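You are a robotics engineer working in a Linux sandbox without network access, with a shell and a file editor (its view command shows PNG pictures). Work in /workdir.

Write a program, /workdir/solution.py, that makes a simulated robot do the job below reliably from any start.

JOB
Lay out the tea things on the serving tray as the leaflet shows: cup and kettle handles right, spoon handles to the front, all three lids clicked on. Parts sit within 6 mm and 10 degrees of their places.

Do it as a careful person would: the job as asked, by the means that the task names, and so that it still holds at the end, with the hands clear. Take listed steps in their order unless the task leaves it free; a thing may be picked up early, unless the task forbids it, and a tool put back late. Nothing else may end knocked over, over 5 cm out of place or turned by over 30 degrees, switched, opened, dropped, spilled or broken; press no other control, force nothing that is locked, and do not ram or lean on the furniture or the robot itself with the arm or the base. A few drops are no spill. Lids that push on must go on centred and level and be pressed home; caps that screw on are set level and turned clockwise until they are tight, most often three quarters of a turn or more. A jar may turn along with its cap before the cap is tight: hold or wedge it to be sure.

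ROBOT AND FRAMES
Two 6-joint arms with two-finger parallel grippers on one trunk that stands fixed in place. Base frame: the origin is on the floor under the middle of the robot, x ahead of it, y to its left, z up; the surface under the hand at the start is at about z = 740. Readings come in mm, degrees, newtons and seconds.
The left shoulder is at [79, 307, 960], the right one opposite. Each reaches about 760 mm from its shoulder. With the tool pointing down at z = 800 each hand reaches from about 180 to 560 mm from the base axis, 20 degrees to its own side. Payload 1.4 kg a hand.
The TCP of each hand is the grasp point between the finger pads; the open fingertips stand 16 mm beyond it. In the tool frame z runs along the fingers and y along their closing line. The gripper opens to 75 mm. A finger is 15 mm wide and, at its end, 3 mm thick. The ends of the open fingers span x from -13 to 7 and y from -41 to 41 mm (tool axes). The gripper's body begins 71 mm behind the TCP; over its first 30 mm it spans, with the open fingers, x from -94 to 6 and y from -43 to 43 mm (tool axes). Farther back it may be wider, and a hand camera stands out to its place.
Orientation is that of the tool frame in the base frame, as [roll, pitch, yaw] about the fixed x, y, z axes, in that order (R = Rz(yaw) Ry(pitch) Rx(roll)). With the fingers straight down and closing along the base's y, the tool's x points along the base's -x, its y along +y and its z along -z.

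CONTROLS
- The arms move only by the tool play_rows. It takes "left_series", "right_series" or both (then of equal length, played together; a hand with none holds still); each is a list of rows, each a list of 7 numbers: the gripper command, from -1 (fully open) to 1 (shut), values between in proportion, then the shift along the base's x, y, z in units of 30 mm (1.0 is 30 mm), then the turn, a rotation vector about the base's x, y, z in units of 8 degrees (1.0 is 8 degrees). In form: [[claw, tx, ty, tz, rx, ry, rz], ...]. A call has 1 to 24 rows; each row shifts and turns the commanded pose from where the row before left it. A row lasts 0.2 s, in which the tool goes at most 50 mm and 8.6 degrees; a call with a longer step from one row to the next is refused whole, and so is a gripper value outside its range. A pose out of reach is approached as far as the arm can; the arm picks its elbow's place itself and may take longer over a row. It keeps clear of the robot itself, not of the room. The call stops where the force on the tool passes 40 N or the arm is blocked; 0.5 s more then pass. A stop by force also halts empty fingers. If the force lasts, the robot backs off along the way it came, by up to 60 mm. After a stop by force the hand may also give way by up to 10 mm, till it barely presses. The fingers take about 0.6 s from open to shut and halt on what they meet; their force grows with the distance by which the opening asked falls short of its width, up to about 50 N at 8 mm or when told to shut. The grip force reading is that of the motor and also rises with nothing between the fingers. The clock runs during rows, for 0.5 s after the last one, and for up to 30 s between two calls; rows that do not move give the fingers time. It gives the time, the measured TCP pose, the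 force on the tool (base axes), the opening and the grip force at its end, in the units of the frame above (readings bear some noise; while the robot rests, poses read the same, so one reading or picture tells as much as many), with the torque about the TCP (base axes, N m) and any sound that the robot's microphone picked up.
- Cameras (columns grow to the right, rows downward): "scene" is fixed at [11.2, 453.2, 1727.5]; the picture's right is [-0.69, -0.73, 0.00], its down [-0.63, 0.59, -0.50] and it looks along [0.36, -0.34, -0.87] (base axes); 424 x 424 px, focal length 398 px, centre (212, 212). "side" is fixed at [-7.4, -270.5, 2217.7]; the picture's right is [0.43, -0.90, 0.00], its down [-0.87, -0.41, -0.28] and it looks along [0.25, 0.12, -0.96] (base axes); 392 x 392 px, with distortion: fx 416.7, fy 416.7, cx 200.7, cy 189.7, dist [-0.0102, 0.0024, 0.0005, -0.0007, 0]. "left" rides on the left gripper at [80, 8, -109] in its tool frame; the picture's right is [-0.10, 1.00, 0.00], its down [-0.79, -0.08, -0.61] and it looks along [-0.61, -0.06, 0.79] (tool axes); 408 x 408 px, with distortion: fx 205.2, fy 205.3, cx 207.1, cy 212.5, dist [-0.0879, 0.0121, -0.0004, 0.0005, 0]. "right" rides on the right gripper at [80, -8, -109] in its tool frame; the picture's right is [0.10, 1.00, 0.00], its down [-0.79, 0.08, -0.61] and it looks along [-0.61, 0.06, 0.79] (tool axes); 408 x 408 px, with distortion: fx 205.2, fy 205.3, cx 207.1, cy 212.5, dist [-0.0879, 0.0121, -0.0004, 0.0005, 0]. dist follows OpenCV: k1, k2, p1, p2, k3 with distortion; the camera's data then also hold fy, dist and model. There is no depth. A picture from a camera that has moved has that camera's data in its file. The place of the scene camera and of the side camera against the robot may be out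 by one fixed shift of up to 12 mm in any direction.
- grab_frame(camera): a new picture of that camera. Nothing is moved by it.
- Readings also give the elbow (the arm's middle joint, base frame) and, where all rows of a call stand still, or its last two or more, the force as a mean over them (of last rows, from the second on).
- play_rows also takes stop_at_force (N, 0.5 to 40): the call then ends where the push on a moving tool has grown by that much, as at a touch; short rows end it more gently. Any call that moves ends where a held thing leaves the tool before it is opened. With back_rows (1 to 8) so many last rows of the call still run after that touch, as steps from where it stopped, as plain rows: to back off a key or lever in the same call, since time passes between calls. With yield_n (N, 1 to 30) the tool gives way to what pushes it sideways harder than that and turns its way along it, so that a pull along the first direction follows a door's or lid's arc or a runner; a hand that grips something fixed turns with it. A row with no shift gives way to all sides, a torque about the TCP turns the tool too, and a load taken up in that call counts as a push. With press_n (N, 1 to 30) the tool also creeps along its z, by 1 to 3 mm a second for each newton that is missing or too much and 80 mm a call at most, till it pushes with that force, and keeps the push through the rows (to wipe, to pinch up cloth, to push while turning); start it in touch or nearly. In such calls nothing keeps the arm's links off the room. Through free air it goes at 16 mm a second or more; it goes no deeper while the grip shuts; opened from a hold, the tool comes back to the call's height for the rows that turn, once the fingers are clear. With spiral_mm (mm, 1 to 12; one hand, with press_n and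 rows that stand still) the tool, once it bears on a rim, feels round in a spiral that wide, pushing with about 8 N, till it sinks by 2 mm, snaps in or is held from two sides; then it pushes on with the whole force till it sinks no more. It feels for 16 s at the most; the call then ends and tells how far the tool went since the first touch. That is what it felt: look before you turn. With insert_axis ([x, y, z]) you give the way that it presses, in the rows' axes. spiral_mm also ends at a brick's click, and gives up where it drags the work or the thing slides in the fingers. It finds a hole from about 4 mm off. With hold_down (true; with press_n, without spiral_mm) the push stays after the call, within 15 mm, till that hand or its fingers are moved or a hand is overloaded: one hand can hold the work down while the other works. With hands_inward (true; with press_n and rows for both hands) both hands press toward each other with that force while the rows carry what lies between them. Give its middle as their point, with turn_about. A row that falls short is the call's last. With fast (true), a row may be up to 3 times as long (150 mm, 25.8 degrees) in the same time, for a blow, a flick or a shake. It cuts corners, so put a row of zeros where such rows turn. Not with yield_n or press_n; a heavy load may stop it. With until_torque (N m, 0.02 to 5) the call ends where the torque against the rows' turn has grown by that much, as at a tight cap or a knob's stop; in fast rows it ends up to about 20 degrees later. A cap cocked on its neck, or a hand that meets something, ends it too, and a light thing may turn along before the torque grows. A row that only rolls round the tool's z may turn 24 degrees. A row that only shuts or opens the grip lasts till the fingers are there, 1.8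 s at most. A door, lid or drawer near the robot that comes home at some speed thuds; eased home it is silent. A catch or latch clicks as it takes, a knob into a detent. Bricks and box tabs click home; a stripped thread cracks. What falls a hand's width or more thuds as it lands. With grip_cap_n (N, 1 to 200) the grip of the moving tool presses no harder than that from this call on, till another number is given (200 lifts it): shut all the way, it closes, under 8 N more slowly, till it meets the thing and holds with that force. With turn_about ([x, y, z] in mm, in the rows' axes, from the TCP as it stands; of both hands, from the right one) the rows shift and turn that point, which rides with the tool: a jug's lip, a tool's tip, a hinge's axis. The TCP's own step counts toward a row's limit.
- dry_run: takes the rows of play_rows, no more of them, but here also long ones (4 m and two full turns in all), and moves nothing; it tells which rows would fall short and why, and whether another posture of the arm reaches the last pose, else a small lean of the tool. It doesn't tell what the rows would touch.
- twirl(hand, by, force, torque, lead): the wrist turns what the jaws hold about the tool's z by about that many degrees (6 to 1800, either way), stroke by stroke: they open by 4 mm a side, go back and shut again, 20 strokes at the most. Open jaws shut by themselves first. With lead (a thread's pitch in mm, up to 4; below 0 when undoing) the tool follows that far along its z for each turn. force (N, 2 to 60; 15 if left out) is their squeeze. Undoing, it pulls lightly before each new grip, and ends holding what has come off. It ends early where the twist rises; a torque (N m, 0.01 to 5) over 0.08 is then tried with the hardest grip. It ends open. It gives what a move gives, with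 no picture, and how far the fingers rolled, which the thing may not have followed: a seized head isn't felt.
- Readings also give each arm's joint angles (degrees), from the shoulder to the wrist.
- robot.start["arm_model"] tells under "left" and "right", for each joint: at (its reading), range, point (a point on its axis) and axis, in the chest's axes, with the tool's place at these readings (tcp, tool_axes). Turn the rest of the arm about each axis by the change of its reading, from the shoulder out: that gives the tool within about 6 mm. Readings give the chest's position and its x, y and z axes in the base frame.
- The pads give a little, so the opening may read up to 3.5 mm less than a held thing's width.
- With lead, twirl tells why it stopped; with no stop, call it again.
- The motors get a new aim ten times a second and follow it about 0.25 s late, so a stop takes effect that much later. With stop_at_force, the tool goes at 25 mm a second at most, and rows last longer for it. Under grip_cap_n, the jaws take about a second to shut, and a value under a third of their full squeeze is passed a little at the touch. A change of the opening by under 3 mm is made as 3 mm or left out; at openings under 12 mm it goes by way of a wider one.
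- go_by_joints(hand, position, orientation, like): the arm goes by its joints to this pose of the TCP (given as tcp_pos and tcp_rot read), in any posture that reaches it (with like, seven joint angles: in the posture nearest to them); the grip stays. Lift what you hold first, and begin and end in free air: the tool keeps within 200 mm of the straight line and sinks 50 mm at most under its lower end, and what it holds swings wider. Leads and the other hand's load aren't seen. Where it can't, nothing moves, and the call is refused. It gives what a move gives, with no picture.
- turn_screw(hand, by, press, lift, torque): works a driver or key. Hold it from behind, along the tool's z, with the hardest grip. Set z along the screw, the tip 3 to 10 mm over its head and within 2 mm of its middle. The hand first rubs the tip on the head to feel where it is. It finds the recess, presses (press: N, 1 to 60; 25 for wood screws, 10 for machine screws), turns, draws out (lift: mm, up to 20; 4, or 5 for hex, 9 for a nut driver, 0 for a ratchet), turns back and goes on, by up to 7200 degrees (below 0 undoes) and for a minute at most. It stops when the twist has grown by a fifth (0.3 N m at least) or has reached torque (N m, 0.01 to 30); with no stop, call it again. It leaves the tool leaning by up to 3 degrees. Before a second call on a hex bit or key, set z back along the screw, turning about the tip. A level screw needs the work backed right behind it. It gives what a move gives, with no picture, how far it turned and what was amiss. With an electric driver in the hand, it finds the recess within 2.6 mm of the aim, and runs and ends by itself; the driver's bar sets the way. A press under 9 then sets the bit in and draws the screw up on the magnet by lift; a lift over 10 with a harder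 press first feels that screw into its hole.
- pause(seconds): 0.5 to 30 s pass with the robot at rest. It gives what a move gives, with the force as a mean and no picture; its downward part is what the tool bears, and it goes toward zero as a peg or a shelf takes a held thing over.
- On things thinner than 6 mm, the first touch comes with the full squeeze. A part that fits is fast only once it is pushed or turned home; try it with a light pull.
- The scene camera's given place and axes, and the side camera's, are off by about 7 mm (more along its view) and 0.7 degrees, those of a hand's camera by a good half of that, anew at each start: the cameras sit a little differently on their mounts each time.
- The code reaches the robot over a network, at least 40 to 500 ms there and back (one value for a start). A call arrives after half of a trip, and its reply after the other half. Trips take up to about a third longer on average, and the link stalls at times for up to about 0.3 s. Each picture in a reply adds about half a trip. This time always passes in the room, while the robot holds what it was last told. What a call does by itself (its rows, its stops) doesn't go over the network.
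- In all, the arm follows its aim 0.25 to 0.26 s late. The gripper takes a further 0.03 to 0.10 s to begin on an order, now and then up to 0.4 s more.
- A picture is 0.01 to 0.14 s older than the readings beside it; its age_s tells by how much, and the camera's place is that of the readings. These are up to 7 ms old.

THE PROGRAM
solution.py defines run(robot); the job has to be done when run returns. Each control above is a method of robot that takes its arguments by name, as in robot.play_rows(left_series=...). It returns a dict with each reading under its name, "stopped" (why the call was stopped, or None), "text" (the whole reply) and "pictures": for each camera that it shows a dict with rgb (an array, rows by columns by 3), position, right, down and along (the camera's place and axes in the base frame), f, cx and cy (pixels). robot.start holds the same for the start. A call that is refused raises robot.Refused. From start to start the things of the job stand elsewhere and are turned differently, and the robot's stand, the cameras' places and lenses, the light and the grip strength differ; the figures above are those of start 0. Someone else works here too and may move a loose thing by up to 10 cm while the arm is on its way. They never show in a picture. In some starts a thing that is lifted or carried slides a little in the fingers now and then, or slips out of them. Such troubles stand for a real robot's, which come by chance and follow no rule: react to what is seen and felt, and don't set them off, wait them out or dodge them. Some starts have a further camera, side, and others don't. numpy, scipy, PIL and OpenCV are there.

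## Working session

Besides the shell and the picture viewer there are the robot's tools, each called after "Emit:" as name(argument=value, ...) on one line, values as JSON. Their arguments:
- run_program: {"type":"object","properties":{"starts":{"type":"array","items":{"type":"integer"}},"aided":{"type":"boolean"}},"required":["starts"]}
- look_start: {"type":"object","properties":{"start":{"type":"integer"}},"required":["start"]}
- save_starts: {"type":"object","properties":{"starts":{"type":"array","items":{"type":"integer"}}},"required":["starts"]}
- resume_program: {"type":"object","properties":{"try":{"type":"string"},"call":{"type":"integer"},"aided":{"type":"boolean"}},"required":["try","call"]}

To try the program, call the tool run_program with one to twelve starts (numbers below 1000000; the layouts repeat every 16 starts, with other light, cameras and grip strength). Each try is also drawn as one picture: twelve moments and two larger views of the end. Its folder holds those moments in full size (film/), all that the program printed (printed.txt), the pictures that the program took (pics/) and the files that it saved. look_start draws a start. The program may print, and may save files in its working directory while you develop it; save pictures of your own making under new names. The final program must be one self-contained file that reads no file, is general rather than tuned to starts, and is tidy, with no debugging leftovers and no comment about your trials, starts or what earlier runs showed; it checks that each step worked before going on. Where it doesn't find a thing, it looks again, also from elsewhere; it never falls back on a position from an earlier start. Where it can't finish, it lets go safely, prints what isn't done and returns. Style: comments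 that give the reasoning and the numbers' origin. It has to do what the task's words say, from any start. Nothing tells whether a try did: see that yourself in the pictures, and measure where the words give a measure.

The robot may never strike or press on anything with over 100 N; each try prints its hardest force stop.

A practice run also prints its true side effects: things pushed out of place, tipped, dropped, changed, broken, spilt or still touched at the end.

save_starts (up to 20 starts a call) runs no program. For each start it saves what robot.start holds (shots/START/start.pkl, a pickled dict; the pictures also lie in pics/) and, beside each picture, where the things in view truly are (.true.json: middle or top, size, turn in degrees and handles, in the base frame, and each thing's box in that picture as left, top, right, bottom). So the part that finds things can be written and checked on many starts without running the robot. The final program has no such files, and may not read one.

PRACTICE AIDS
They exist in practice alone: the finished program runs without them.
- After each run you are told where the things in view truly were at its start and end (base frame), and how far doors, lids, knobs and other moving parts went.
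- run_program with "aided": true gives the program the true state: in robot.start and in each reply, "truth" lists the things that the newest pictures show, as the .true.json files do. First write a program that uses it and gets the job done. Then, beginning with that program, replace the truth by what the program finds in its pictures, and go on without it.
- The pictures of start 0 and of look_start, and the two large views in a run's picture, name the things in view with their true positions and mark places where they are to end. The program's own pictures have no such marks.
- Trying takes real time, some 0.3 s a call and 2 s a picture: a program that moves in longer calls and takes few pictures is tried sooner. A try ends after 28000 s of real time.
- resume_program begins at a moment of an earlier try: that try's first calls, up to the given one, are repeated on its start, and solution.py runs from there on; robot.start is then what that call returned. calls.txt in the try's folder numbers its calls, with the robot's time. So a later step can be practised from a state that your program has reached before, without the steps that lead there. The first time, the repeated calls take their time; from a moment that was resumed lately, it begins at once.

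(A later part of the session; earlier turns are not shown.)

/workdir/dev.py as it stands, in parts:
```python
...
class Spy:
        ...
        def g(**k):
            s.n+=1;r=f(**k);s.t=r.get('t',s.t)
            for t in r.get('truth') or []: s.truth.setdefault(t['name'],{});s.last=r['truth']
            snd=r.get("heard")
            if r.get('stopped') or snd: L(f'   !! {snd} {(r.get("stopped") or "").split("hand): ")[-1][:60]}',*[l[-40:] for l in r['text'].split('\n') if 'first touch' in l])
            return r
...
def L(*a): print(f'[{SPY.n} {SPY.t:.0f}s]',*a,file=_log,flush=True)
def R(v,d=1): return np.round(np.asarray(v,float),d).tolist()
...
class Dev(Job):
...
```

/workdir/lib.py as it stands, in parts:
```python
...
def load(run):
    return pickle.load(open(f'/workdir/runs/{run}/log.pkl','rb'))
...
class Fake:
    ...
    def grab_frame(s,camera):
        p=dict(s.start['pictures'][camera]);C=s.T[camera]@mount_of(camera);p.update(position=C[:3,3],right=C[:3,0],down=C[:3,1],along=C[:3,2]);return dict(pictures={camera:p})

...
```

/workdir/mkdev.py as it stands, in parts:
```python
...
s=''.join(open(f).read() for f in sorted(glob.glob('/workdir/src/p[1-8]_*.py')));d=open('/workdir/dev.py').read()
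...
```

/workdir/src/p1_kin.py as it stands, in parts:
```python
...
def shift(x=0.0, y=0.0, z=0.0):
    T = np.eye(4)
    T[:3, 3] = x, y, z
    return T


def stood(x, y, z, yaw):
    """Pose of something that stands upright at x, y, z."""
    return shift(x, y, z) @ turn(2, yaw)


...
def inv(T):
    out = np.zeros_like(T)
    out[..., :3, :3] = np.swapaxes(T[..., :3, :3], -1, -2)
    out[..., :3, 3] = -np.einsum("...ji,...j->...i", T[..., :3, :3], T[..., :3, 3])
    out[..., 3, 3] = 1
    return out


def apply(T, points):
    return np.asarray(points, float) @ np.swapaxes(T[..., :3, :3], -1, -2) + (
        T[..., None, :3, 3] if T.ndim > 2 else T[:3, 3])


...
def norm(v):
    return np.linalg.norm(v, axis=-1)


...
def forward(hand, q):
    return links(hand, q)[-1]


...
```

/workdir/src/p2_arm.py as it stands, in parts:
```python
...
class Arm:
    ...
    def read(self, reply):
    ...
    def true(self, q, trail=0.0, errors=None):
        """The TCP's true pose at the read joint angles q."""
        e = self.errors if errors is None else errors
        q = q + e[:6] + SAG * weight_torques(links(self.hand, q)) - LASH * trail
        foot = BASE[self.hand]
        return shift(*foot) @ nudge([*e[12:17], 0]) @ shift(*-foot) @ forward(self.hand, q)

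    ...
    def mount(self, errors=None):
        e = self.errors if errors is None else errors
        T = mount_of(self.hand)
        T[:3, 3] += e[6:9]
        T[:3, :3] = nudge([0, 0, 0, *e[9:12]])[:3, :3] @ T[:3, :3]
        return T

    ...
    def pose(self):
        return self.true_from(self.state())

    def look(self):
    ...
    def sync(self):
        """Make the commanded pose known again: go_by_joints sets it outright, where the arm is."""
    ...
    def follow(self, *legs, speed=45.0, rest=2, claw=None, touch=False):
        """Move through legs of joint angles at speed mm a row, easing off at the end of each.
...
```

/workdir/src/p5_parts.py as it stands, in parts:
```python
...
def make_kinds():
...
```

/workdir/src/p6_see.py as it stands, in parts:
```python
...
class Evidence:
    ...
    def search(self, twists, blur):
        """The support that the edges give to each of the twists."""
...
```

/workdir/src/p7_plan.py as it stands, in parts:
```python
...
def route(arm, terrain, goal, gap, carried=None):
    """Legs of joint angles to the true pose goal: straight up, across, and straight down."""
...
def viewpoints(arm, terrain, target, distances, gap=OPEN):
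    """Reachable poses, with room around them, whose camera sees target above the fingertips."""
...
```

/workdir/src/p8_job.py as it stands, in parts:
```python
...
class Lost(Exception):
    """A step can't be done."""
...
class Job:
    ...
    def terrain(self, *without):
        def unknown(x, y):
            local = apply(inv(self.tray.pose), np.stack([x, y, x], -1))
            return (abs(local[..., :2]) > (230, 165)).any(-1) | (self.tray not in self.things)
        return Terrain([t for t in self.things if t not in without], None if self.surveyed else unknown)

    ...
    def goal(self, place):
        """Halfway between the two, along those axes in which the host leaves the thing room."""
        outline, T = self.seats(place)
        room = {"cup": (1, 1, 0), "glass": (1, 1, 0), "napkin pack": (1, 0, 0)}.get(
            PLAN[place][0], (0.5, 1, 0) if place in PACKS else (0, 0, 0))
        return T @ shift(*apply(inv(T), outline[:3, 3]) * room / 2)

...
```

View /workdir/v/a.png

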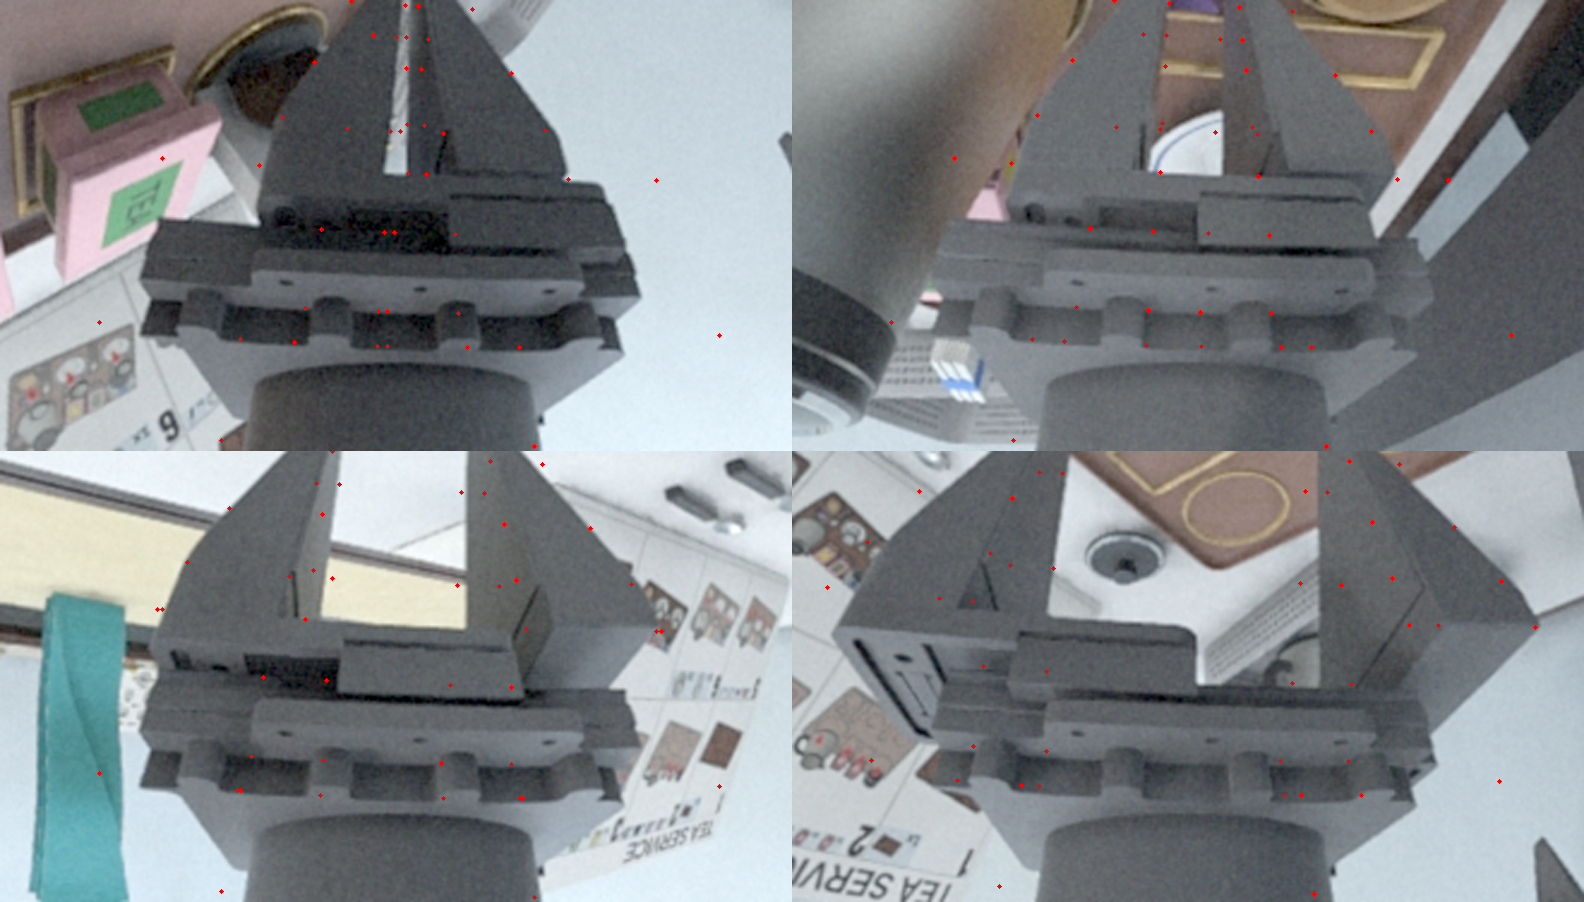

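```bash
cd /workdir && cat src/p5_parts.py
```

```text
# ----------------------------------------------------------------------------------------------
# The things. Sizes and colours were measured in close-ups. Each frame has its origin under the
# thing's middle (under the axis of a cup or kettle), with x toward a handle.
# ----------------------------------------------------------------------------------------------

WHITE, GLAZE, GREY, STEEL, BLACK = (200,) * 3, (230,) * 3, (120,) * 3, (140,) * 3, (45,) * 3
PINK, GREEN, YELLOW = (205, 150, 170), (55, 120, 70), (195, 180, 45)
BLUE, PURPLE, CORK = (70, 100, 170), (160, 110, 200), (175, 130, 80)
BROWN, GOLD = (105, 68, 60), (165, 135, 75)


def rib(ring):
    return loft([np.c_[ring(d), np.full(len(ring(d)), z)] for d, z in
                 ((2.4, 5), (2.4, 7), (1.4, RIB_TOP), (-1.4, RIB_TOP), (-2.4, 7), (-2.4, 5))], GOLD)


def tray_shape():
    corners = np.array([(1, 1), (-1, 1), (-1, -1), (1, -1)])
    return Shape(slab(220, 154, 19, BROWN, (-4, 0), (0, 16), (-1, 18), (-4, 18), (-10, TRAY_FLOOR)),
                 *[rib(lambda d: circle(28) * (r + d) + (x, y)) for x, y, r in RINGS.values()],
                 *[rib(lambda d: corners * (a + d, b + d) + (x, y)) for x, y, a, b in FRAMES.values()],
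                 step=7)


def leaflet_shape():
    """An A3 sheet that leans back by 30 degrees, with its eight pictures of the tray."""
    sheet, print_ = turn(0, 60), np.array([(44, 17), (-38, 28), (-48, -17), (34, -29)])
    middles = [(x, 191) for x in (-147, -47, 53, 153)] + [(-147, 61), (-47, 61), (53, 76)]
    return Shape(slab(210, 148.5, 0, GLAZE, (0, -2), (0, 0), place=sheet @ shift(0, 148.5)),
                 *[profiled(lambda d: print_ + m, ((140, 115, 105), (0, 0), (0, 0.3)), sheet)
                   for m in middles],
                 slab(43.5, 30.5, 0, BROWN, (0, 0), (0, 0.3), place=sheet @ shift(148.5, 71.5)),
                 box(WHITE, (-210, 210), (150, 300), (0, 250)), step=9)


def tub_shape(label):
    return Shape(slab(25.8, 40, 8, PINK, (-0.8, 0), (0, 40), (-2.8, 40), (170, 115, 135), (-3.4, 2.5)),
                 *[box(label, (x - 0.3, x + 0.3), (-24.6, 24.6), (12.3, 25.8)) for x in (-25.5, 25.5)],
                 *[box(label, (-14.8, 14.8), (y - 0.3, y + 0.3), (12.3, 25.8)) for y in (-39.7, 39.7)])


def pack_shape(colour):
    return Shape(box(colour, (-19.7, 19.7), (-32, 32), (0, 33)),
                 box(GLAZE, (-7.1, 7.1), (-32.3, 32.3), (0, 33.3)))


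def lid_shape(label):
    return Shape(box(PINK, (-29.5, 29.5), (-43.2, 43.2), (0, 11)),
                 box(label, (-14.7, 14.7), (-25.5, 25.5), (10.8, 11.2)))


def stand_shape():
    oval = shift(z=26) @ turn(0, 90) @ np.diag([36, 30, 1, 1])
    return Shape(lathe(BLACK, (42, 0), (42, 6.6)),
                 *[lathe(BLACK, (1, y - 1), (1, y + 1), place=oval, sides=20) for y in (-15, 15)])


def kettle_shape():
    return Shape(lathe(BLACK, (58, 0), (59, 7), STEEL, (60, 12), (58, 36), (40.8, 122), BLACK,
                       (40.8, 132), WHITE, (37.2, 132), (35, 35, 35), (54, 36), (54, 8)),
                 tube(BLACK, 8.8, (45, 117), (74, 119), (97, 101), (102, 76), (97, 49), (78, 35), (64, 35)),
                 loft([[(-40, 0, 115)] * 3, [(-40, 12, 122), (-40, -12, 122), (-46, 0, 98)],
                       [(-66, 0, 124)] * 3], STEEL), step=4.5)


def cup_shape():
    return Shape(lathe(GLAZE, (24.5, 0), (27.5, 3), (29.8, 51), BLUE, (29.9, 55.6), GLAZE,
                       (30, 62.3), (27.6, 62.3), WHITE, (26, 10), (90, 90, 90)),
                 tube(GLAZE, 3.7, (28, 52), (40, 54), (47, 49), (51.5, 39), (46, 27), (38, 21), (26, 20)))


def glass_shape():
    """All that shows of the glass for sure is its dark rim."""
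    return Shape(loft([np.c_[circle(28) * r, np.full(28, z)] for r, z in
                       ((27.4, 91), (30, 91), (30, 92), (27.4, 92), (27.4, 91), (30, 91))], BLACK))


def sweet_shape():
    corners = np.array([(0, 1, 1), (0, -1, 1), (0, -1, -1), (0, 1, -1)])
    wing = [corners * (0, y, z) + (x, 0, 7) for x, y, z in
            ((10, 0, 0), (10, 4, 2), (19.6, 8.5, 1), (19.6, 0, 0))]
    return Shape(slab(11.2, 8.1, 4, PURPLE, (-3, 0), (0, 3), (0, 11.5), (-3, 14.5)),
                 *[loft(apply(turn(2, a), wing), PURPLE) for a in (0, 180)], step=2.5)


def spoon_shape():
    return Shape(slab(6, 31.7, 0, BLACK, (-1, 0), (0, 2), (0, 9.3), (-1.5, 11), place=shift(0, -26.8)),
                 box(STEEL, (-2.5, 2.5), (5, 25), (4, 6)),
                 lathe(STEEL, (0.6, 0), (1, 5), (0.6, 7), sides=16,
                       place=shift(0, 41.7) @ np.diag([12, 17, 1, 1])))


# -- ways to take hold

SAUCER_RIM = 58.0, 14.0     # radius and height of its lower edge
TILTS = (-35, -20, 0, 15, 28, 38, 46, 52, 57, 60, 62.5)     # positive with the camera below
FINE_TILTS = TILTS + (22, 33, 42)      # for what lies in the narrow strip behind the tray


def pinches(width, spots, headings, tilts=TILTS, skews=(), spare=22):
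    """Grasps with the fingers upright on two sides: (open pose, shut pose, width, opening, cost).

    A spot is (x, y, height of the fingertips, cost). A skew grasp comes down turned away from the
    thing's sides, and turns the thing into line as it shuts."""
    grasps = []
    for (x, y, low, cost), heading, tilt in itertools.product(spots, headings, tilts):
        T = tool(heading, tilt)
        pad, tips = apply(T, (-3, 0, 8)), apply(T, [(5.5, 0, 16), (-11.5, 0, 16)])
        T[:3, 3] = x - pad[0], y - pad[1], low - tips[:, 2].min()
        cost += (tilt / (38 if tilt > 0 else 25)) ** 2
        grasps.append((T, T, width, min(width + spare, OPEN), cost))
        for skew in skews if tilt > 25 else ():
            for sign in (-1, 1):
                grasps.append((stood(x, y, 0, sign * skew) @ shift(-x, -y) @ T, T, width,
                               min(width + spare + skew, OPEN), cost + 2 + skew / 8))
    return grasps


def pokes():
    """Poses in which the shut fingertips bear on the origin from above, and their costs."""
    headings, tilts = np.array(list(itertools.product(range(0, 360, 20), (-15, 0, 15, 28, 40)))).T
    edge = np.select([tilts > 0, tilts < 0], [5.5, -11.5], -3)
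    return tool(headings, tilts, 0 * tilts) @ np.array([shift(-x, 0, -16) for x in edge]), (tilts / 20) ** 2


def rim_pinches():
    """The saucer is wider than the jaws: one finger slides under its rim, the other lies on it."""
    grasps = []
    for tilt, roll, slant in itertools.product((62, 56, 50, 44, 38, 30), (90, -90), (0, -20, 20, -35, 35)):
        T = tool(0, tilt, roll)
        up, down = T[:3, 1] * np.sign(T[2, 1]), T[:3, 2].copy()
        T = T @ turn(1, slant)
        # The lower pad comes up against the rim's edge as the fingertip is about to meet the ground.
        depth = min((13.2 - 3 * up[2]) / -down[2], 18) - 8.5 * abs(np.sin(np.radians(slant)))
        T[:3, 3] = (-SAUCER_RIM[0], 0, SAUCER_RIM[1]) + 20 / 2 * up + depth * down - apply(T, (-3, 0, 16))
        grasps.append((T, T, 3.5, 20, ((62 - tilt) / 10) ** 2 + abs(slant) / 15))
    return grasps


def pad_normal(T):
    """The closing line of a hand that lies on its side, pointing upward."""
    return T[..., :3, 1] * np.sign(T[..., 2:3, 1])


def backed(T, entry):
    """Where fingers that slide in under a rim start from: back up a slope half as steep as the pads."""
    T = T.copy()
    T[..., :3, 3] += entry * unit((0, 0, 1) - pad_normal(T))
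    return T


def kettle_pinches():
    """On its rim, between handle and spout, with the pads leaning inward as its wall does."""
    lean = about((38.7, 0, 129), turn(1, -7))
    return [(turn(2, a) @ lean @ T, turn(2, a) @ lean @ T, *rest)
            for a in (*range(-135, -44, 15), *range(45, 136, 15))
            for T, _, *rest in pinches(5, [(38.7, 0, 117, 0)], (-90, 90), (0, 15, 28, 38), spare=23)]


def hanging(grasp):
    """A pinched saucer in the tool frame: it turns until its wall (22 degrees steep) lies flat
    between the pads, so it hangs with its far side low."""
    out = unit(apply(grasp, (-3, 0, 0)) * (1, 1, 0))
    wall = np.r_[-np.sin(np.radians(22)) * out[:2], np.cos(np.radians(22))]
    pads, point = pad_normal(grasp), 57 * out + (0, 0, 15)
    held = inv(grasp) @ about(point, nudge([0, 0, 0, *np.degrees(np.arccos(wall @ pads))
                                            * unit(np.cross(wall, pads))]))
    return shift(y=-apply(held, point)[1]) @ held


def loosened(width):
    """The opening that lets a thing go."""
    return np.clip(width + 9, 20, OPEN)


class Kind:
    """period: the turn after which it is the same again (0 if round); level: the height of its
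    clearest outline; foot: the radius that it stands within; weight and squeeze in N."""

    def __init__(self, name, shape, period, level, foot=0, weight=0, squeeze=0, grasps=(), count=1):
        self.name, self.shape, self.period, self.level = name, shape, period, level
        self.foot, self.weight, self.squeeze, self.count = foot, weight, squeeze, count
        self.turns = turn(2, np.arange(0, 360, period or 15))
        self.skin = shape.surface(90 if name == "board" else 1.8).astype(np.float32)
        if shape.low[2] > 0 and grasps:
            self.skin = np.r_[self.skin, self.skin[::4] * (0.85, 0.85, 0)]      # the glass's unseen foot
        self.twin = None
        self.entry = 22.0 if name == "saucer" else 0.0      # how far the fingers slide in sideways
        # Tubs and spoon frames leave no room for fingers: the last millimetres are a drop.
        self.drop = {"tea pack": 19, "sugar pack": 19, "spoon": 3}.get(name, 0)
        if grasps:
            opens, shuts, self.widths, self.openings, self.costs = map(np.array, zip(*grasps))
            self.opens, self.shuts = self.turns @ opens[:, None], self.turns @ shuts[:, None]
            self.skew = abs(opens - shuts).max((1, 2)) > 0
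            self.loose = loosened(self.widths)
            self.bulk = shape.surface(9)
            self.bulk = np.r_[self.bulk, self.bulk[::2] * (1, 1, 0)]


def make_kinds():
    kinds = [
        Kind("tray", tray_shape(), 360, 18),
        Kind("board", Shape(box((60, 60, 65), (-150, BOARD_FRONT), (-BOARD_END, BOARD_END),
                                (796, BOARD_TOP)), step=12), 360, 0),
        Kind("leaflet", leaflet_shape(), 360, 0),
        Kind("basket", Shape(slab(156.5, 116.5, 26, GREY, (-10, 0), (0, 62.5), STEEL, (-3, 62.5), GREY,
                                  (-13, 4)), step=7), 180, 62),
        Kind("stand", stand_shape(), 180, 6, 42, 1.0, 25, pinches(
            32, [(0, 0, 26, 0), (-14, 0, 30, 1.5), (-24, 0, 26, 3)], (0,), skews=(20, 35, 50))),
        Kind("kettle", kettle_shape(), 360, 132, 60, 3.0, 50, kettle_pinches()),
        Kind("napkin pack", Shape(box(WHITE, (-50, 50), (-10.5, 10.5), (0, 66)),
                                  box(BLUE, (-12.8, 12.8), (-10.8, 10.8), (0, 66.3))),
             180, 66, 51, 0.3, 15, pinches(21, [(0, 0, 52, 0)], (0,), TILTS[:6])),
        Kind("kettle lid", Shape(lathe(BLACK, (36, 0), (39, 4), (39, 11), WHITE, (35.2, 12), BLACK,
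                                       (8.5, 15), (12, 26), (11.5, 31))),
             0, 12, 37, 0.4, 40, pinches(23, [(0, 0, 16.5, 0)], (0,), spare=28)),
        Kind("coaster", Shape(lathe(CORK, (34, 0), (34, 13), (29.8, 13), (29.8, 6))),
             0, 13, 34, 0.2, 15, pinches(68, [(0, 0, 6.5, 0)], (0,))),
        Kind("sweet", sweet_shape(), 180, 9, 22, 0.1, 6,
             pinches(16, [(0, 0, 6.5, 0)], (0,), FINE_TILTS, (20, 35))
             + pinches(27, [(0, 0, 2.5, 3)], (90,), FINE_TILTS, (20,), spare=36)),
        Kind("saucer", Shape(lathe(GLAZE, (33, 0), (34, 4), (58, 14), (58, 16.5), (52.8, 16.5), BLUE,
                                   (50, 15.4), GLAZE, (27.6, 7.5), (26, 5), sides=36)),
             0, 16, 34, 1.2, 45, rim_pinches(), count=2),
        Kind("spoon", spoon_shape(), 360, 9, 60, 0.2, 25, pinches(
            12, [(0, -12, 3.5, 0), (0, -30, 3.5, 1), (0, -48, 3.5, 2.5)], (-90, 90), FINE_TILTS, (20, 35),
            spare=18), count=2),
        Kind("glass", glass_shape(), 0, 92, 26, 1.2, 20, pinches(60, [(0, 0, 70, 0)], (0,))),
        Kind("cup", cup_shape(), 360, 62, 26, 1.2, 25, pinches(
            60, [(0, 0, 40, 0)], (0, 20, 40, -20, -40, 180, 160, 140, 200, 220)), count=2)]
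    for name, colour in (("tea", GREEN), ("sugar", YELLOW)):
        kinds += [
            Kind(name + " tub", tub_shape(colour), 180, 40, 45, 0.4, 20, pinches(
                52, [(0, 0, 21, 0), (0, -16, 24, 1.5), (0, -29, 29, 3), (0, -35, 31, 10)], (90,), skews=(12, 20))
                + pinches(3, [(0, y, 27, 4) for y in (-38.6, 38.6)] + [(-13, y, 29, 7) for y in (-38.6, 38.6)],
                          (0,), TILTS[2:10], skews=(20,), spare=18)),
            Kind(name + " pack", pack_shape(colour), 180, 33, 38, 0.3, 15, pinches(
                39.5, [(0, 0, 23, 0), (0, -14, 23, 1.5), (0, -24, 23, 3), (0, -32, 26, 9)], (90,), skews=(20, 35))
                + pinches(64, [(0, 0, 23, 1), (-11, 0, 23, 3), (-17, 0, 25, 6), (-22, 0, 26, 12)], (0,))),
            Kind(name + " lid", lid_shape(colour), 180, 11, 52, 0.2, 40, pinches(
                59, [(0, 0, 2, 0), (0, 10, 2, 1), (0, 20, 2, 2), (0, -25, 2, 4)], (90,), skews=(12,)))]
    for tea, sugar in zip(kinds[-6:-3], kinds[-3:]):
        tea.twin, sugar.twin = sugar, tea
    return {kind.name: kind for kind in kinds}


class Thing:
    def __init__(self, kind, pose):
        self.kind, self.pose = kind, pose
        self.place = None        # the place of the leaflet's plan that it has been laid in

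    @property
    def body(self):
        return self.kind.shape, self.pose

    @property
    def middle(self):
        return apply(self.pose, self.kind.shape.middle)

    def covers(self, points):
        """Which of the points lie over or under the thing."""
        local, shape = apply(inv(self.pose), points)[..., :2], self.kind.shape
        if self.kind.period in (0, 360) and abs(shape.low[0] - shape.low[1]) < 9:
            return norm(local) < -shape.low[1]
        return ((local > shape.low[:2]) & (local < shape.high[:2])).all(-1)
```

```bash
cd /workdir && cat src/p6_see.py
```

```text
# ----------------------------------------------------------------------------------------------
# Seeing: a shape's pose is fitted so that its edges fall on like steps of colour in the pictures
# ----------------------------------------------------------------------------------------------


def twists(frame, points):
    """How the points move for 1 mm along, and one degree about, each of the frame's axes."""
    axes = frame[:3, :3].T[:, None]
    return np.r_[np.broadcast_to(axes, (3, len(points), 3)),
                 np.radians(np.cross(axes, points - frame[:3, 3]))]


def outline(shape, pose, view, others):
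    """The shape's edge points that the view shows: their indices, their places, the edges' normals
    in the picture and the step of colour to expect there."""
    facing = ((apply(inv(pose), view.eye) - shape.quads[:, 0]) * shape.normals).sum(1) > 0
    one, two = facing[shape.sides].T
    index = np.flatnonzero((one != two) | (one & shape.marked))
    points, tangents = apply(pose, shape.points[index]), shape.tangents[index] @ pose[:3, :3].T
    uv, rays, far = view.project(points), unit(points - view.eye), norm(points - view.eye)
    across = np.cross(rays, tangents)
    keep = (view.free(uv) > 4) & (norm(across) > 0.3)
    keep[keep] = cast(view.eye, rays[keep], [(shape, pose)])[0] > far[keep] - 1
    index, points, tangents, uv, rays, far, across = (
        a[keep] for a in (index, points, tangents, uv, rays, far, across))
    across = unit(across) / view.focal[0]
    rays = unit(np.r_[rays - across, rays + across])
    own, colour = cast(view.eye, rays, [(shape, pose)])
    depth, behind = cast(view.eye, rays, others)
    behind[np.isinf(depth)] = WHITE
    # What the shape rests on may seem to cut into it by a few millimetres.
    colour = np.where((own < depth + 3)[:, None], colour, behind).reshape(2, -1, 3) @ OPPONENT
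    keep = (depth.reshape(2, -1).min(0) > far - 4) & np.isfinite(own.reshape(2, -1)).any(0)
    normals = unit(view.project(points + tangents) - uv)[:, ::-1] * (1, -1)
    normals *= np.sign(((view.project(points + 200 * across) - uv) * normals).sum(1))[:, None]
    steps = (colour[1] - colour[0]) / (colour[..., :1].mean(0) + 30)
    return index[keep], points[keep], normals[keep], steps[keep]


class Evidence:
    """What lies across each expected edge of some bodies, in half pixels up to reach either way."""

    def __init__(self, bodies, views, others, frame, reach):
        self.offsets = np.arange(-2 * reach, 2 * reach + 1) / 2
        wide = np.arange(-2 * reach - 2, 2 * reach + 3) / 2
        rates, lines, steps, trust = [], [], [], []
        for view, (k, (shape, pose)) in itertools.product(views, enumerate(bodies)):
            index, points, normals, step = outline(shape, pose, view, bodies[:k] + bodies[k + 1:] + others)
            uv = view.project(points)
            rates.append(((view.project(points + 0.1 * twists(frame, points)) - uv)
                          * normals).sum(-1).T / 0.1)
            places = uv[:, None] + wide[:, None] * normals[:, None]
            along = normals[:, None, ::-1] * (0.9, -0.9)
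            lines.append((sample(view.lab, places + along, np.nan)
                          + sample(view.lab, places - along, np.nan)) / 2)
            steps.append(step)
            # Edges at the foot, where a shadow lies, count less; so do those far from the frame.
            trust.append(np.where(shape.points[index, 2] < 2.5, 0.3, 1)
                         / (1 + (norm(points - frame[:3, 3]) / 150) ** 2))
        self.rates, lines, steps, trust = map(np.concatenate, (rates, lines, steps, trust))
        size = norm(steps)[:, None]
        change = np.nan_to_num(lines[:, 4:] - lines[:, :-4])
        level = np.nan_to_num((lines[:, 4:, 0] + lines[:, :-4, 0]) / 2) + 30
        # Where both sides are expected alike, shading decides which is the brighter.
        self.rise = np.where(size > 0.2, np.einsum("nsc,nc->ns", change, unit(steps)),
                             abs(change[..., 0]))
        alike = np.clip(self.rise / (norm(change) + 1e-6), 0, 1) ** 3
        strength = (self.rise / level / (0.03 + 0.17 * size)) ** 2
        self.quality = alike * strength / (1 + strength)
        self.weight = np.clip(size[:, 0] / 0.35, 0.4, 1) * trust
        self.peaks = np.zeros_like(self.rise, bool)
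        self.peaks[:, 1:-1] = (self.rise[:, 1:-1] > self.rise[:, :-2]) & (
            self.rise[:, 1:-1] >= self.rise[:, 2:])

    def search(self, twists, blur):
        """The support that the edges give to each of the twists."""
        support = cv2.GaussianBlur((self.quality * self.peaks).astype(np.float32), (0, 0),
                                   2 * blur, sigmaY=0.01) * 5 * blur
        support = np.minimum(support, 1) * self.weight[:, None].astype(np.float32)
        support[:, [0, -1]] = 0
        sums, firsts = [], np.arange(len(support)) * len(self.offsets)
        for some in np.array_split(twists, len(twists) // 2000 + 1):
            slots = np.clip(2 * (some @ self.rates.T - self.offsets[0]) + 0.5, 0, len(self.offsets) - 1)
            sums.append(support.ravel()[slots.astype(int) + firsts].sum(1))
        return np.concatenate(sums)

    def nearest(self, expected, scale):
        """The best edge near each expected offset: its offset and its quality."""
        liking = self.quality * self.peaks * np.exp(-((self.offsets - expected[:, None]) / scale) ** 2 / 2)
        rows, slot = np.arange(len(liking)), np.clip(liking.argmax(1), 1, len(self.offsets) - 2)
        before, top, after = (self.rise[rows, slot + k] for k in (-1, 0, 1))
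        fine = np.clip((after - before) / np.maximum(4 * top - 2 * (before + after), 1e-6), -0.5, 0.5)
        return self.offsets[slot] + fine / 2, (self.quality * self.peaks)[rows, slot]


def fit(bodies, views, others, spread, frame=None, window=None):
    """Fit (shape, pose)s as one to the views, from a guess that may be off by spread along and about
    the axes of frame (the first's own, if none). A window of twists is searched first.

    Gives the first's pose, the share of the edges that are found, and how many are in sight."""
    frame = bodies[0][1] if frame is None else frame
    held, total = [inv(frame) @ pose for _, pose in bodies], np.zeros(6)
    stages = [(5, 2.0), (3, 1.0)] if window is None else [(0, 0), (4, 1.5), (3, 1.0)]
    for reach, scale in stages:
        if not reach:
            pixel = min(norm(view.eye - frame[:3, 3]) / view.focal[0] for view in views)
            span = norm(window[:, :3]).max() + np.radians(norm(window[:, 3:]).max()) * bodies[0][0].radius
        seen = Evidence([(shape, frame @ T) for (shape, _), T in zip(bodies, held)], views, others, frame,
                        reach or int(min(span / pixel, 30)) + 3)
        if len(seen.weight) < 12:
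            return frame @ held[0], 0.0, 0
        x = np.zeros(6)
        if not reach:
            x = window[(seen.search(window, 1.2) * (1 - 0.01 * norm(window / spread) ** 2)).argmax()]
        for _ in range(3 if reach else 0):
            offsets, quality = seen.nearest(seen.rates @ x, scale)
            # Errors run alike along an edge, so a point counts as if it were 1.5 pixels off.
            w = seen.weight * quality / (1 + ((offsets - seen.rates @ x) / scale * 1.5) ** 2) / 1.5 ** 2
            prior = 1 / np.square(spread)
            x = np.linalg.solve((seen.rates.T * w) @ seen.rates + np.diag(prior),
                                (seen.rates.T * w) @ offsets - prior * total)
        frame, total = frame @ nudge(x), total + x
    found = quality * np.exp(-(offsets - seen.rates @ x) ** 2 / 2 / 1.2 ** 2)
    return frame @ held[0], found @ seen.weight / seen.weight.sum(), seen.weight.sum()


def window(*axes):
    """All twists made of the given (limit, step) or None along and about x, y and z."""
    ranges = [np.arange(-(a[0] // a[1]), a[0] // a[1] + 1) * a[1] if a else [0.0] for a in axes]
    return np.stack(np.meshgrid(*ranges), -1).reshape(-1, 6)


# -- finding things without a guess

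CELL = 2.5


def plan_edges(kind):
    """The kind's level outline from above: points, normals and steps of colour.

    Short sides count as much as long ones, lest any long line pass for a slim thing."""
    view = View(dict(rgb=np.zeros((8, 8, 3)), f=500, cx=200, cy=200), shift(z=900) @ turn(0, 180))
    view.room = np.full((400, 400), 9, np.float32)
    ground = Shape(box((160, 160, 160), (-400, 400), (-400, 400), (-2, -1)), step=900)
    _, points, normals, steps = outline(kind.shape, np.eye(4), view, [(ground, np.eye(4))])
    keep = (abs(points[:, 2] - kind.level) < 5) & (norm(steps) > 0.1)
    points, normals, steps = points[keep, :2], normals[keep] * (1, -1), steps[keep]
    weight = np.minimum(norm(steps), 0.5)
    weight = weight / (np.square(normals @ normals.T) @ weight)
    return points, normals, unit(steps) * (weight / weight.sum())[:, None]


def plan_gradients(views, plane):
    """The pictures' steps of colour, laid onto a level grid and averaged: an outline at just that
    height falls on the same cells in all of them."""
    total, count = np.zeros((2, *plane.shape), np.float32), np.zeros(plane.shape[:2], np.float32)
    for view in views:
        coarse = view.project(plane[::4, ::4]).astype(np.float32)
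        uv = sample(coarse, np.stack(np.indices(plane.shape[:2])[::-1], -1) / 4, -99)
        lab = cv2.GaussianBlur(sample(view.lab, uv), (0, 0), 0.7)
        steps = np.array(np.gradient(lab, axis=(1, 0))) / (lab[..., :1] + 30)
        rays = view.eye - plane
        weight = (view.free(uv) > 4) * (rays[..., 2] / norm(rays) ** 2 * 300).clip(0) ** 3
        total += steps * (weight / np.sqrt(np.square(steps).sum((0, 3)) + 0.03 ** 2))[..., None]
        count += weight
    return (total / (count + 0.02)[..., None]).transpose(0, 3, 1, 2)


def guesses(kind, views, middle, half, ground, yaws, most, taken):
    """The likeliest upright poses of a kind within a rectangle of the table, off the taken things."""
    margin = kind.shape.radius
    plane = grid(half[0] + margin, half[1] + margin, CELL, ground + kind.level) + (*middle, 0)
    size = [fft.next_fast_len(n, True) for n in plane.shape[:2]]
    spectrum = fft.rfft2(plan_gradients(views, plane), size)
    points, normals, steps = plan_edges(kind)
    scores = []
    for yaw in yaws:
        R = turn(2, yaw)[:2, :2]
        column, row = np.round(-points @ R.T / CELL).astype(int).T
        pattern = np.zeros((*size, 2, 3), np.float32)
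        np.add.at(pattern, (row, column), (normals @ R.T)[:, :, None] * steps[:, None])
        scores.append(fft.irfft2((spectrum * fft.rfft2(pattern.transpose(2, 3, 0, 1))).sum((0, 1)), size))
    scores = np.array(scores)[:, :plane.shape[0], :plane.shape[1]]
    best, found = scores.max(0) * (abs(plane[..., :2] - middle) < half).all(-1), []
    for thing in taken:
        best[thing.covers(plane)] = 0
    while len(found) < most and best.max() > 0.1:
        at = np.unravel_index(best.argmax(), best.shape)
        found.append((best[at], stood(*plane[at][:2], ground, yaws[scores[:, at[0], at[1]].argmax()])))
        best[norm(plane - plane[at]) < 0.45 * margin] = 0
    return found


def best_views(views, point, count=3):
    """The views that show the point nearest, and clear of the fingers."""
    def merit(view):
        far = norm(point - view.eye)
        return min(view.free(view.project(point)) * far / view.focal[0], 45) / far ** 1.5
    return [view for view in sorted(views, key=merit, reverse=True)[:count] if merit(view) > 0]


def likeness(shape, pose, views, others):
    """How well the colours on and around the shape go with those that it would show there."""
    seen, expected = [], []
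    for view in views:
        middle = apply(pose, shape.middle)
        along = unit(middle - view.eye)
        right = unit(np.cross(view.pose[:3, 1], along))
        points = middle + (shape.radius + 8) * grid(1, 1, 0.05)[..., :2] @ [right, np.cross(along, right)]
        rays = unit(points - view.eye).reshape(-1, 3)
        own, colour = cast(view.eye, rays, [(shape, pose)])
        depth, behind = cast(view.eye, rays, others)
        behind[np.isinf(depth)] = WHITE
        shown = np.isfinite(own) & (own < depth + 3)
        uv = view.project(points)
        keep = (cv2.dilate(shown.reshape(41, 41).astype(np.uint8), np.ones((7, 7))) > 0) & (view.free(uv) > 3)
        if keep.sum() > 20:
            for pile, rgb in ((seen, sample(view.rgb, uv)[keep]),
                              (expected, np.where(shown[:, None], colour, behind)[keep.ravel()])):
                tone = np.log(rgb + 25) @ OPPONENT
                pile.append(tone - tone.mean(0))
    return unit(np.concatenate(seen).ravel()) @ unit(np.concatenate(expected).ravel()) if seen else 0.0


# The upper side of a handle as (x, z), the width that it shows within, and whether it is brighter
# (1) or darker (-1) than what lies behind it.
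HANDLES = {"cup": ([(34, 55), (37, 56), (40, 56), (43, 55), (46, 52.5), (49, 49), (51, 44)], 7.5, 1),
           "kettle": ([(56, 120), (64, 120), (72, 120), (80, 116), (88, 110), (96, 102), (101, 85)], 14, -1)}


def handle_turns(kind, pose, views):
    """The turns of a round body at which the pictures show a ridge where its handle would be."""
    path, width, sign = HANDLES[kind.name]
    yaws = np.arange(0, 360, 1.5)
    lines = apply(pose @ turn(2, yaws), [(x, y, z) for y in (-width, 0, width) for x, z in path])
    left, crest, right = np.split(lines, 3, 1)
    total, count = 0, 3
    for view in views:
        uv, rays, far = view.project(lines), unit(crest - view.eye), norm(crest - view.eye)
        a, b, c = np.split(sign * np.log(sample(view.lab, uv)[..., 0] + 15), 3, 1)
        body = Shape(lathe(WHITE, (kind.foot, 0), (path[0][0] - 0.7 * width, kind.level)), step=99)
        clear = cast(view.eye, rays.reshape(-1, 3), [(body, pose)])[0].reshape(far.shape) > far - 3
        weight = (clear * (view.free(uv).reshape(len(yaws), 3, -1).min(1) > 2)
                  * np.square(norm(np.cross(rays, unit(right - left))) * 250 / far))
        total += (np.tanh(np.minimum(b - a, b - c) / 0.15).clip(-0.3) * weight).sum(1)
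        count += weight.sum(1)
    ridge, turns = sum(np.roll(total / count, k) * (3 - abs(k)) for k in range(-2, 3)), []
    while len(turns) < 4 and ridge.max() > (0.5 * turns[0][0] if turns else -9):
        turns.append((ridge.max(), yaws[ridge.argmax()]))
        ridge[abs(wrap(yaws - turns[-1][1])) < 20] = -9
    return [yaw for _, yaw in turns]


UPRIGHT = np.array([6, 6, 0.6, 0.2, 0.2, 8])      # how far a guess at a standing thing may be off


def around(kind, reach=4.5):
    """The window in which a standing thing is looked for near a guess."""
    return window((reach, 1.5), (reach, 1.5), None, None, None, (12, 3) if kind.period else None)


def find(kind, views, middle, half, ground, bodies, taken):
    """Things of a kind within a rectangle of the table: (score, thing), the likeliest first.

    ground tells the height that a thing stands at, and the bodies may hide it; the taken things
    leave no room for it."""
    round_body = kind.name in ("cup", "kettle", "stand") or not kind.period
    yaws = [0] if round_body else np.arange(0, kind.period, max(300 / kind.shape.radius, 4))
    found = []
    most = 10 if kind.name in ("spoon", "sweet") else 4
    for _, pose in guesses(kind, views, middle, half, ground(middle), yaws, most, taken):
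        pose[2, 3] = ground(pose[:2, 3])
        near = best_views(views, apply(pose, kind.shape.middle))
        if not near:
            continue
        turns = turn(2, np.arange(0, 180 if kind.name == "stand" else 1, 20))
        if kind.name in HANDLES:
            pose = fit([(kind.shape, pose)], near, bodies, UPRIGHT, window=around(kind))[0]
            turns = turn(2, np.array(handle_turns(kind, pose, near)))
        if kind.name == "spoon":
            # Its handle, which shows best, looks the same from either end.
            turns = [np.eye(4), about((0, -26.8, 0), turn(2, 180))]
        for turned in turns:
            T, score, _ = fit([(kind.shape, pose @ turned)], near, bodies, UPRIGHT, window=around(kind))
            # The two tubs, packs and lids differ in a colour alone, which may show only from aside.
            wide = best_views(views, T[:3, 3], 8)
            if not kind.twin or likeness(kind.shape, T, wide, bodies) > likeness(kind.twin.shape, T, wide, bodies):
                found.append((score * (1 + likeness(kind.shape, T, near, bodies)) / 2, Thing(kind, T)))
    best = []
    for score, thing in sorted(found, key=lambda entry: -entry[0]):
        points = apply(thing.pose, kind.skin[::40])
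        if all(other.covers(points).mean() < 0.15 for _, other in best) and all(
                other.covers(points).mean() < 0.4 for other in taken):
            best.append((score, thing))
    return best
```

```bash
cd /workdir && cat lib.py | head -40; cat > t64.py <<'E'
from lib import *
import glob,re,os
K=make_kinds()
for r in sorted(glob.glob('runs/03[3-9]_*')):
    try: d=pickle.load(open(r+'/log.pkl','rb'))
    except Exception: continue
    L_=open(r+'/log.txt').read()
    m=re.search(r'\[(\d+) \d+s\] SWEET.*?\[(\d+) \d+s\]  = sweet',L_,re.S)
    if not m: continue
    a,b=int(m[1]),int(m[2])
    def kp(lo,hi,last):
        o=[]
        for v in d['log']:
            if lo<=v['n']<=hi and v['truth']:
                k=[t for t in v['truth'] if 'kettle' in t['name'] and 'lid' not in t['name']];tr=[t for t in v['truth'] if 'tray' in t['name']]
                if k: o.append(np.array(k[0]['centre'][:2]))
        return o[-1] if o else None
    k0,k1=kp(0,a+3,1),kp(0,b+30,1)
    seg=m[0];puts=re.findall(r'put FINAL.*?(tilt -?\d+).*?high.*?\n.*?(moved \[.*?\]|limit)',seg,re.S)
    fr=[f for f in d['fr'] if a<=f['n']<=b and f['touch']][-1]
    T=forward(fr['h'],fr['q'])
    print(r[5:],fr['h'],'camdir y %.1f'%T[1,0],puts,'kettle moved',None if k0 is None else k1-k0)
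E
python3 t64.py
```

```text
import pickle,sys,numpy as np,cv2
def load(run):
    return pickle.load(open(f'/workdir/runs/{run}/log.pkl','rb'))
def sheet(ims,path,cols=4,s=1.0,labels=None):
    ims=[cv2.resize(np.ascontiguousarray(np.clip(i,0,255).astype(np.uint8)[...,::-1]),None,fx=s,fy=s,interpolation=cv2.INTER_CUBIC if s>1 else cv2.INTER_AREA) for i in ims]
    h=max(i.shape[0] for i in ims);w=max(i.shape[1] for i in ims)
    rows=-(-len(ims)//cols);out=np.zeros((rows*h,cols*w,3),np.uint8)
    for k,i in enumerate(ims):
        if labels is not None: cv2.putText(i,str(labels[k]),(3,14),0,.5,(0,0,255),1)
        out[k//cols*h:k//cols*h+i.shape[0],k%cols*w:k%cols*w+i.shape[1]]=i
    cv2.imwrite(path,out)
import glob
for _f in sorted(glob.glob('/workdir/src/p[1-8]_*.py')): exec(compile(open(_f).read(),_f,'exec'))
def views(d,tags=('tour',)):
    out=[]
    for i,l in enumerate(d['log']):
        if l['tag'] in tags:
            v=View(dict(l['pic'],rgb=l['rgb']),l['pose'],l['gap']);v.i=i;v.hand=l['h'];v.state=l['state'];a=Arm.__new__(Arm);a.hand=l['h'];a.errors=d['errors'][l['h']];v.pose=a.true_from(v.state)@a.mount();v.tcp=a.true_from(v.state);v.mask_hand(v.tcp);out.append(v)
    return out
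def virt(v,c,half=60,n=400,up=(0,0,1)):
    """virtual pinhole aimed at c"""
    c=np.asarray(c,float);z=unit(c-v.eye);x=unit(np.cross(z,up));y=np.cross(z,x)
    P=np.eye(4);P[:3,:3]=np.c_[x,y,z];P[:3,3]=v.eye
    f=n/2/half*norm(c-v.eye)
    u,w=np.meshgrid(np.arange(n)-n/2+.5,np.arange(n)-n/2+.5)
    pts=v.eye+(u[...,None]*x+w[...,None]*y)/f*200+z*200
    uv=v.project(pts).astype(np.float32)
    im=cv2.remap(v.rgb,uv,None,cv2.INTER_CUBIC)
    return View(dict(rgb=im,f=f,cx=n/2,cy=n/2),P)
def draw(v,im,pts,col=(255,0,0),closed=False):
    uv=v.project(np.asarray(pts,float));cv2.polylines(im,[np.round(uv*16).astype(np.int32)],closed,col,1,cv2.LINE_AA,4)
def dots(v,im,pts,col=(255,0,0),r=1):
    for p in v.project(np.asarray(pts,float)).reshape(-1,2): cv2.circle(im,tuple(np.round(p*16).astype(int).tolist()),int(r*16),col,-1,cv2.LINE_AA,4)
def best(V,c,n=4,maxd=330):
    c=np.asarray(c,float);o=[]
    for v in V:
        uv=v.project(c);d=norm(c-v.eye)
        if 70<uv[0]<340 and 50<uv[1]<165 and d<maxd and (c-v.eye)@v.pose[:3,2]>0: o.append((d,v))
    return [v for d,v in sorted(o,key=lambda t:t[0])[:n]]
def bright(im,g=None):
033_start3 left camdir y 1.0 [('tilt 15', 'moved [0.3, -0.6, -1.2]')] kettle moved [5. 0.]
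034_start0 left camdir y 1.0 [('tilt 0', 'moved [1.6, -0.7, 0.7]')] kettle moved [0. 0.]
034_start1 right camdir y -0.9 [('tilt 21', 'moved [3.0, -2.8, -0.4]'), ('tilt 28', 'moved [0.2, 0.8, 0.4]')] kettle moved [0. 0.]
034_start2 left camdir y 0.8 [('tilt 33', 'moved [-0.6, 0.1, -0.9]')] kettle moved [2. 0.]
034_start5 left camdir y 0.9 [('tilt 22', 'moved [1.1, -1.0, 0.1]')] kettle moved [4. 1.]
034_start6 left camdir y -0.0 [('tilt 34', 'moved [1.8, -2.3, 0.2]')] kettle moved [ 0. -1.]
034_start7 right camdir y -0.9 [('tilt 24', 'moved [0.0, -0.1, -1.0]'), ('tilt 21', 'moved [-0.0, 0.6, 0.4]')] kettle moved [1. 0.]
034_start8 left camdir y 0.9 [('tilt 22', 'moved [-0.9, 0.2, -1.4]')] kettle moved [4. 0.]
034_start9 left camdir y 0.8 [('tilt 33', 'moved [-0.2, 0.0, -0.2]')] kettle moved [1. 0.]
035_start10 left camdir y 0.9 [('tilt 23', 'moved [-0.1, 0.4, -1.8]')] kettle moved [3. 0.]
035_start11 left camdir y 0.9 [('tilt 16', 'moved [0.4, -0.8, -0.6]')] kettle moved [4. 0.]
035_start12 right camdir y -0.9 [('tilt 22', 'moved [1.9, 1.7, -0.1]')] kettle moved [0. 1.]
035_start13 left camdir y 0.9 [('tilt 22', 'moved [0.4, 1.0, -3.1]')] kettle moved [5. 0.]
035_start14 right camdir y -0.9 [('tilt 27', 'moved [0.1, 0.2, -1.6]')] kettle moved [0. 0.]
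035_start15 left camdir y 0.9 [('tilt 28', 'moved [3.4, -4.8, 7.8]')] kettle moved [3. 0.]
035_start4 right camdir y -1.0 [('tilt 22', 'limit'), ('tilt 0', 'moved [3.6, 1.6, -1.0]')] kettle moved [3. 1.]
035_start7 left camdir y 0.9 [('tilt 22', 'moved [1.0, -3.5, 6.2]')] kettle moved [5. 0.]
```

```bash
cd /workdir && cat > t65.py <<'E'
from lib import *
import glob,re,os
K=make_kinds();ks=K['kettle'].skin
for r in sorted(glob.glob('runs/03[3-9]_*')):
    try: d=pickle.load(open(r+'/log.pkl','rb'))
    except Exception: continue
    L_=open(r+'/log.txt').read()
    m=re.search(r'\[(\d+) \d+s\] SWEET.*?\[(\d+) \d+s\]  = sweet',L_,re.S)
    if not m: continue
    a,b=int(m[1]),int(m[2])
    a=int(re.findall(r'\[(\d+) \d+s\]\s+put FINAL',m[0])[0])
    o=[];k0=None
    for v in d['log']:
        if v['n']<=b and v['truth']:
            k=[t for t in v['truth'] if 'kettle' in t['name'] and 'lid' not in t['name']]
            if k and v['n']<=a: k0=k[0]
            elif k: o.append(int(k[0]['centre'][0]-k0['centre'][0]))
    P=stood(*k0['centre'][:2],746,k0['yaw'])@shift(-22.5)
    cl=[]
    for f in d['fr']:
        if a<f['n']<=a+14 and f['load']>0:
            A=Arm.__new__(Arm);A.hand=f['h'];A.errors=d['errors'][f['h']];T=A.true(f['q'])
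            p=apply(inv(T)@P,ks);lo=np.array([-94,-43,-89]);hi=np.array([6,43,-64]);q=np.maximum(lo-p,p-hi)
            cl.append(round(float((norm(q.clip(0))+q.max(1).clip(None,0)).min()),1))
    print(r[5:],f['h'],o[:5],cl)
E
python3 t65.py
```

```text
033_start3 right [0, 0, 5] [13.3, 11.3, 9.8, 8.1]
034_start0 left [0, 0, 0] [17.4, 15.6, 13.3, 12.3]
034_start1 left [0, 0, 0, 0, 0] [19.3, 16.8, 15.1, 12.6]
034_start2 left [0, 0, 2] [12.6, 10.9, 8.8, 6.2]
034_start5 left [0, 0, 4] [12.9, 10.2, 8.1, 5.7]
034_start6 left [0, 0, 0] [31.0, 23.5, 21.9, 21.3]
034_start7 left [0, 0, 1, 1, 1] [17.4, 11.2, 10.3, 9.4]
034_start8 left [0, 0, 4] [17.1, 11.2, 10.9, 8.4]
034_start9 left [0, 0, 1] [15.2, 12.7, 11.9, 10.3]
035_start10 left [0, 0, 3] [18.3, 12.0, 10.4, 8.1]
035_start11 left [0, 0, 4] [15.0, 10.7, 9.5, 7.2]
035_start12 left [0, 0, 0] [17.4, 16.6, 14.5, 14.5]
035_start13 left [0, 0, 5] [16.6, 10.8, 10.4, 8.9]
035_start14 left [0, 0, 0] [15.3, 16.4, 15.2, 14.6]
035_start15 left [0, 0, 3] [15.9, 11.2, 11.0, 9.3]
035_start4 left [0, 1, 1, 1, 1] [16.8, 15.4, 14.8, 11.0]
035_start7 left [0, 0, 5] [14.4, 9.5, 8.2, 4.9]
```

```bash
cd /workdir && cat mkdev.py; cat > ex10.py <<'E'
_play=Arm.play;WATCH=[False]
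def play(arm,*a,**k):
    _play(arm,*a,**k)
    if WATCH[0]:
        r=arm.robot.grab_frame(camera='left')
        kk=[t for t in r['truth'] if t['name'].startswith('kettle') or 'kettle' in t['name']]
        o=JOB.arms['right'];v=o.look()
        kk=kk or [t for t in SPY.last if 'kettle' in t['name']]
        L('      watch',v.i,R(arm.pose[:3,3]),arm.gap,R(arm.force,0),[t['centre'] for t in kk])
Arm.play=play
_lower=Dev.lower
def lower(s,move,*a):
    if move.arm.hand=='left' and move.place and norm(move.target[:2,3]-s.goal('sweet')[:2,3])<30:
        o=s.arms['right'];g=s.goal('sweet')[:3,3]+(45,0,80)
        poses,q,steep=viewpoints(o,s.terrain(),g,(260,300))
        eye=(poses@o.mount())[:,:3,3];k=(abs(eye[:,0]-g[0])+steep*200+(eye[:,1]>g[1]-150)*999).argmin()
        o.sync();o.follow(*route(o,s.terrain(),poses[k],75),speed=60,rest=3)
        WATCH[0]=True
    return _lower(s,move,*a)
Dev.lower=lower
_insp=Dev.inspect
def insp(s,*a,**k):
    if WATCH[0]:
        WATCH[0]=False;raise Lost('done')
    return _insp(s,*a,**k)
Dev.inspect=insp
E
python3 mkdev.py "035_start13:sweet" "places=sweet" ex10.py
```

```text
"""mkdev.py [run:place] [places=a,b] [extra.py]"""
import sys,glob,pickle,base64,zlib,ast
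s=''.join(open(f).read() for f in sorted(glob.glob('/workdir/src/p[1-8]_*.py')));d=open('/workdir/dev.py').read()
for a in sys.argv[1:]:
    if a.startswith('places='): d=d.replace('PLACES=None','PLACES='+repr(a[7:].split(',')))
    elif a.endswith('.py'): d+=open(a).read()
    else:
        r,p=a.split(':');b=pickle.load(open(f'/workdir/runs/{r}/check.pkl','rb'))[p]
        d=d.replace('RESUME=None','RESUME='+repr(base64.b64encode(zlib.compress(b))));print('resume',r,'call',pickle.loads(b)['n'])
ast.parse(s+d);open('/workdir/solution.py','w').write(s+d)
resume 035_start13 call 625
```

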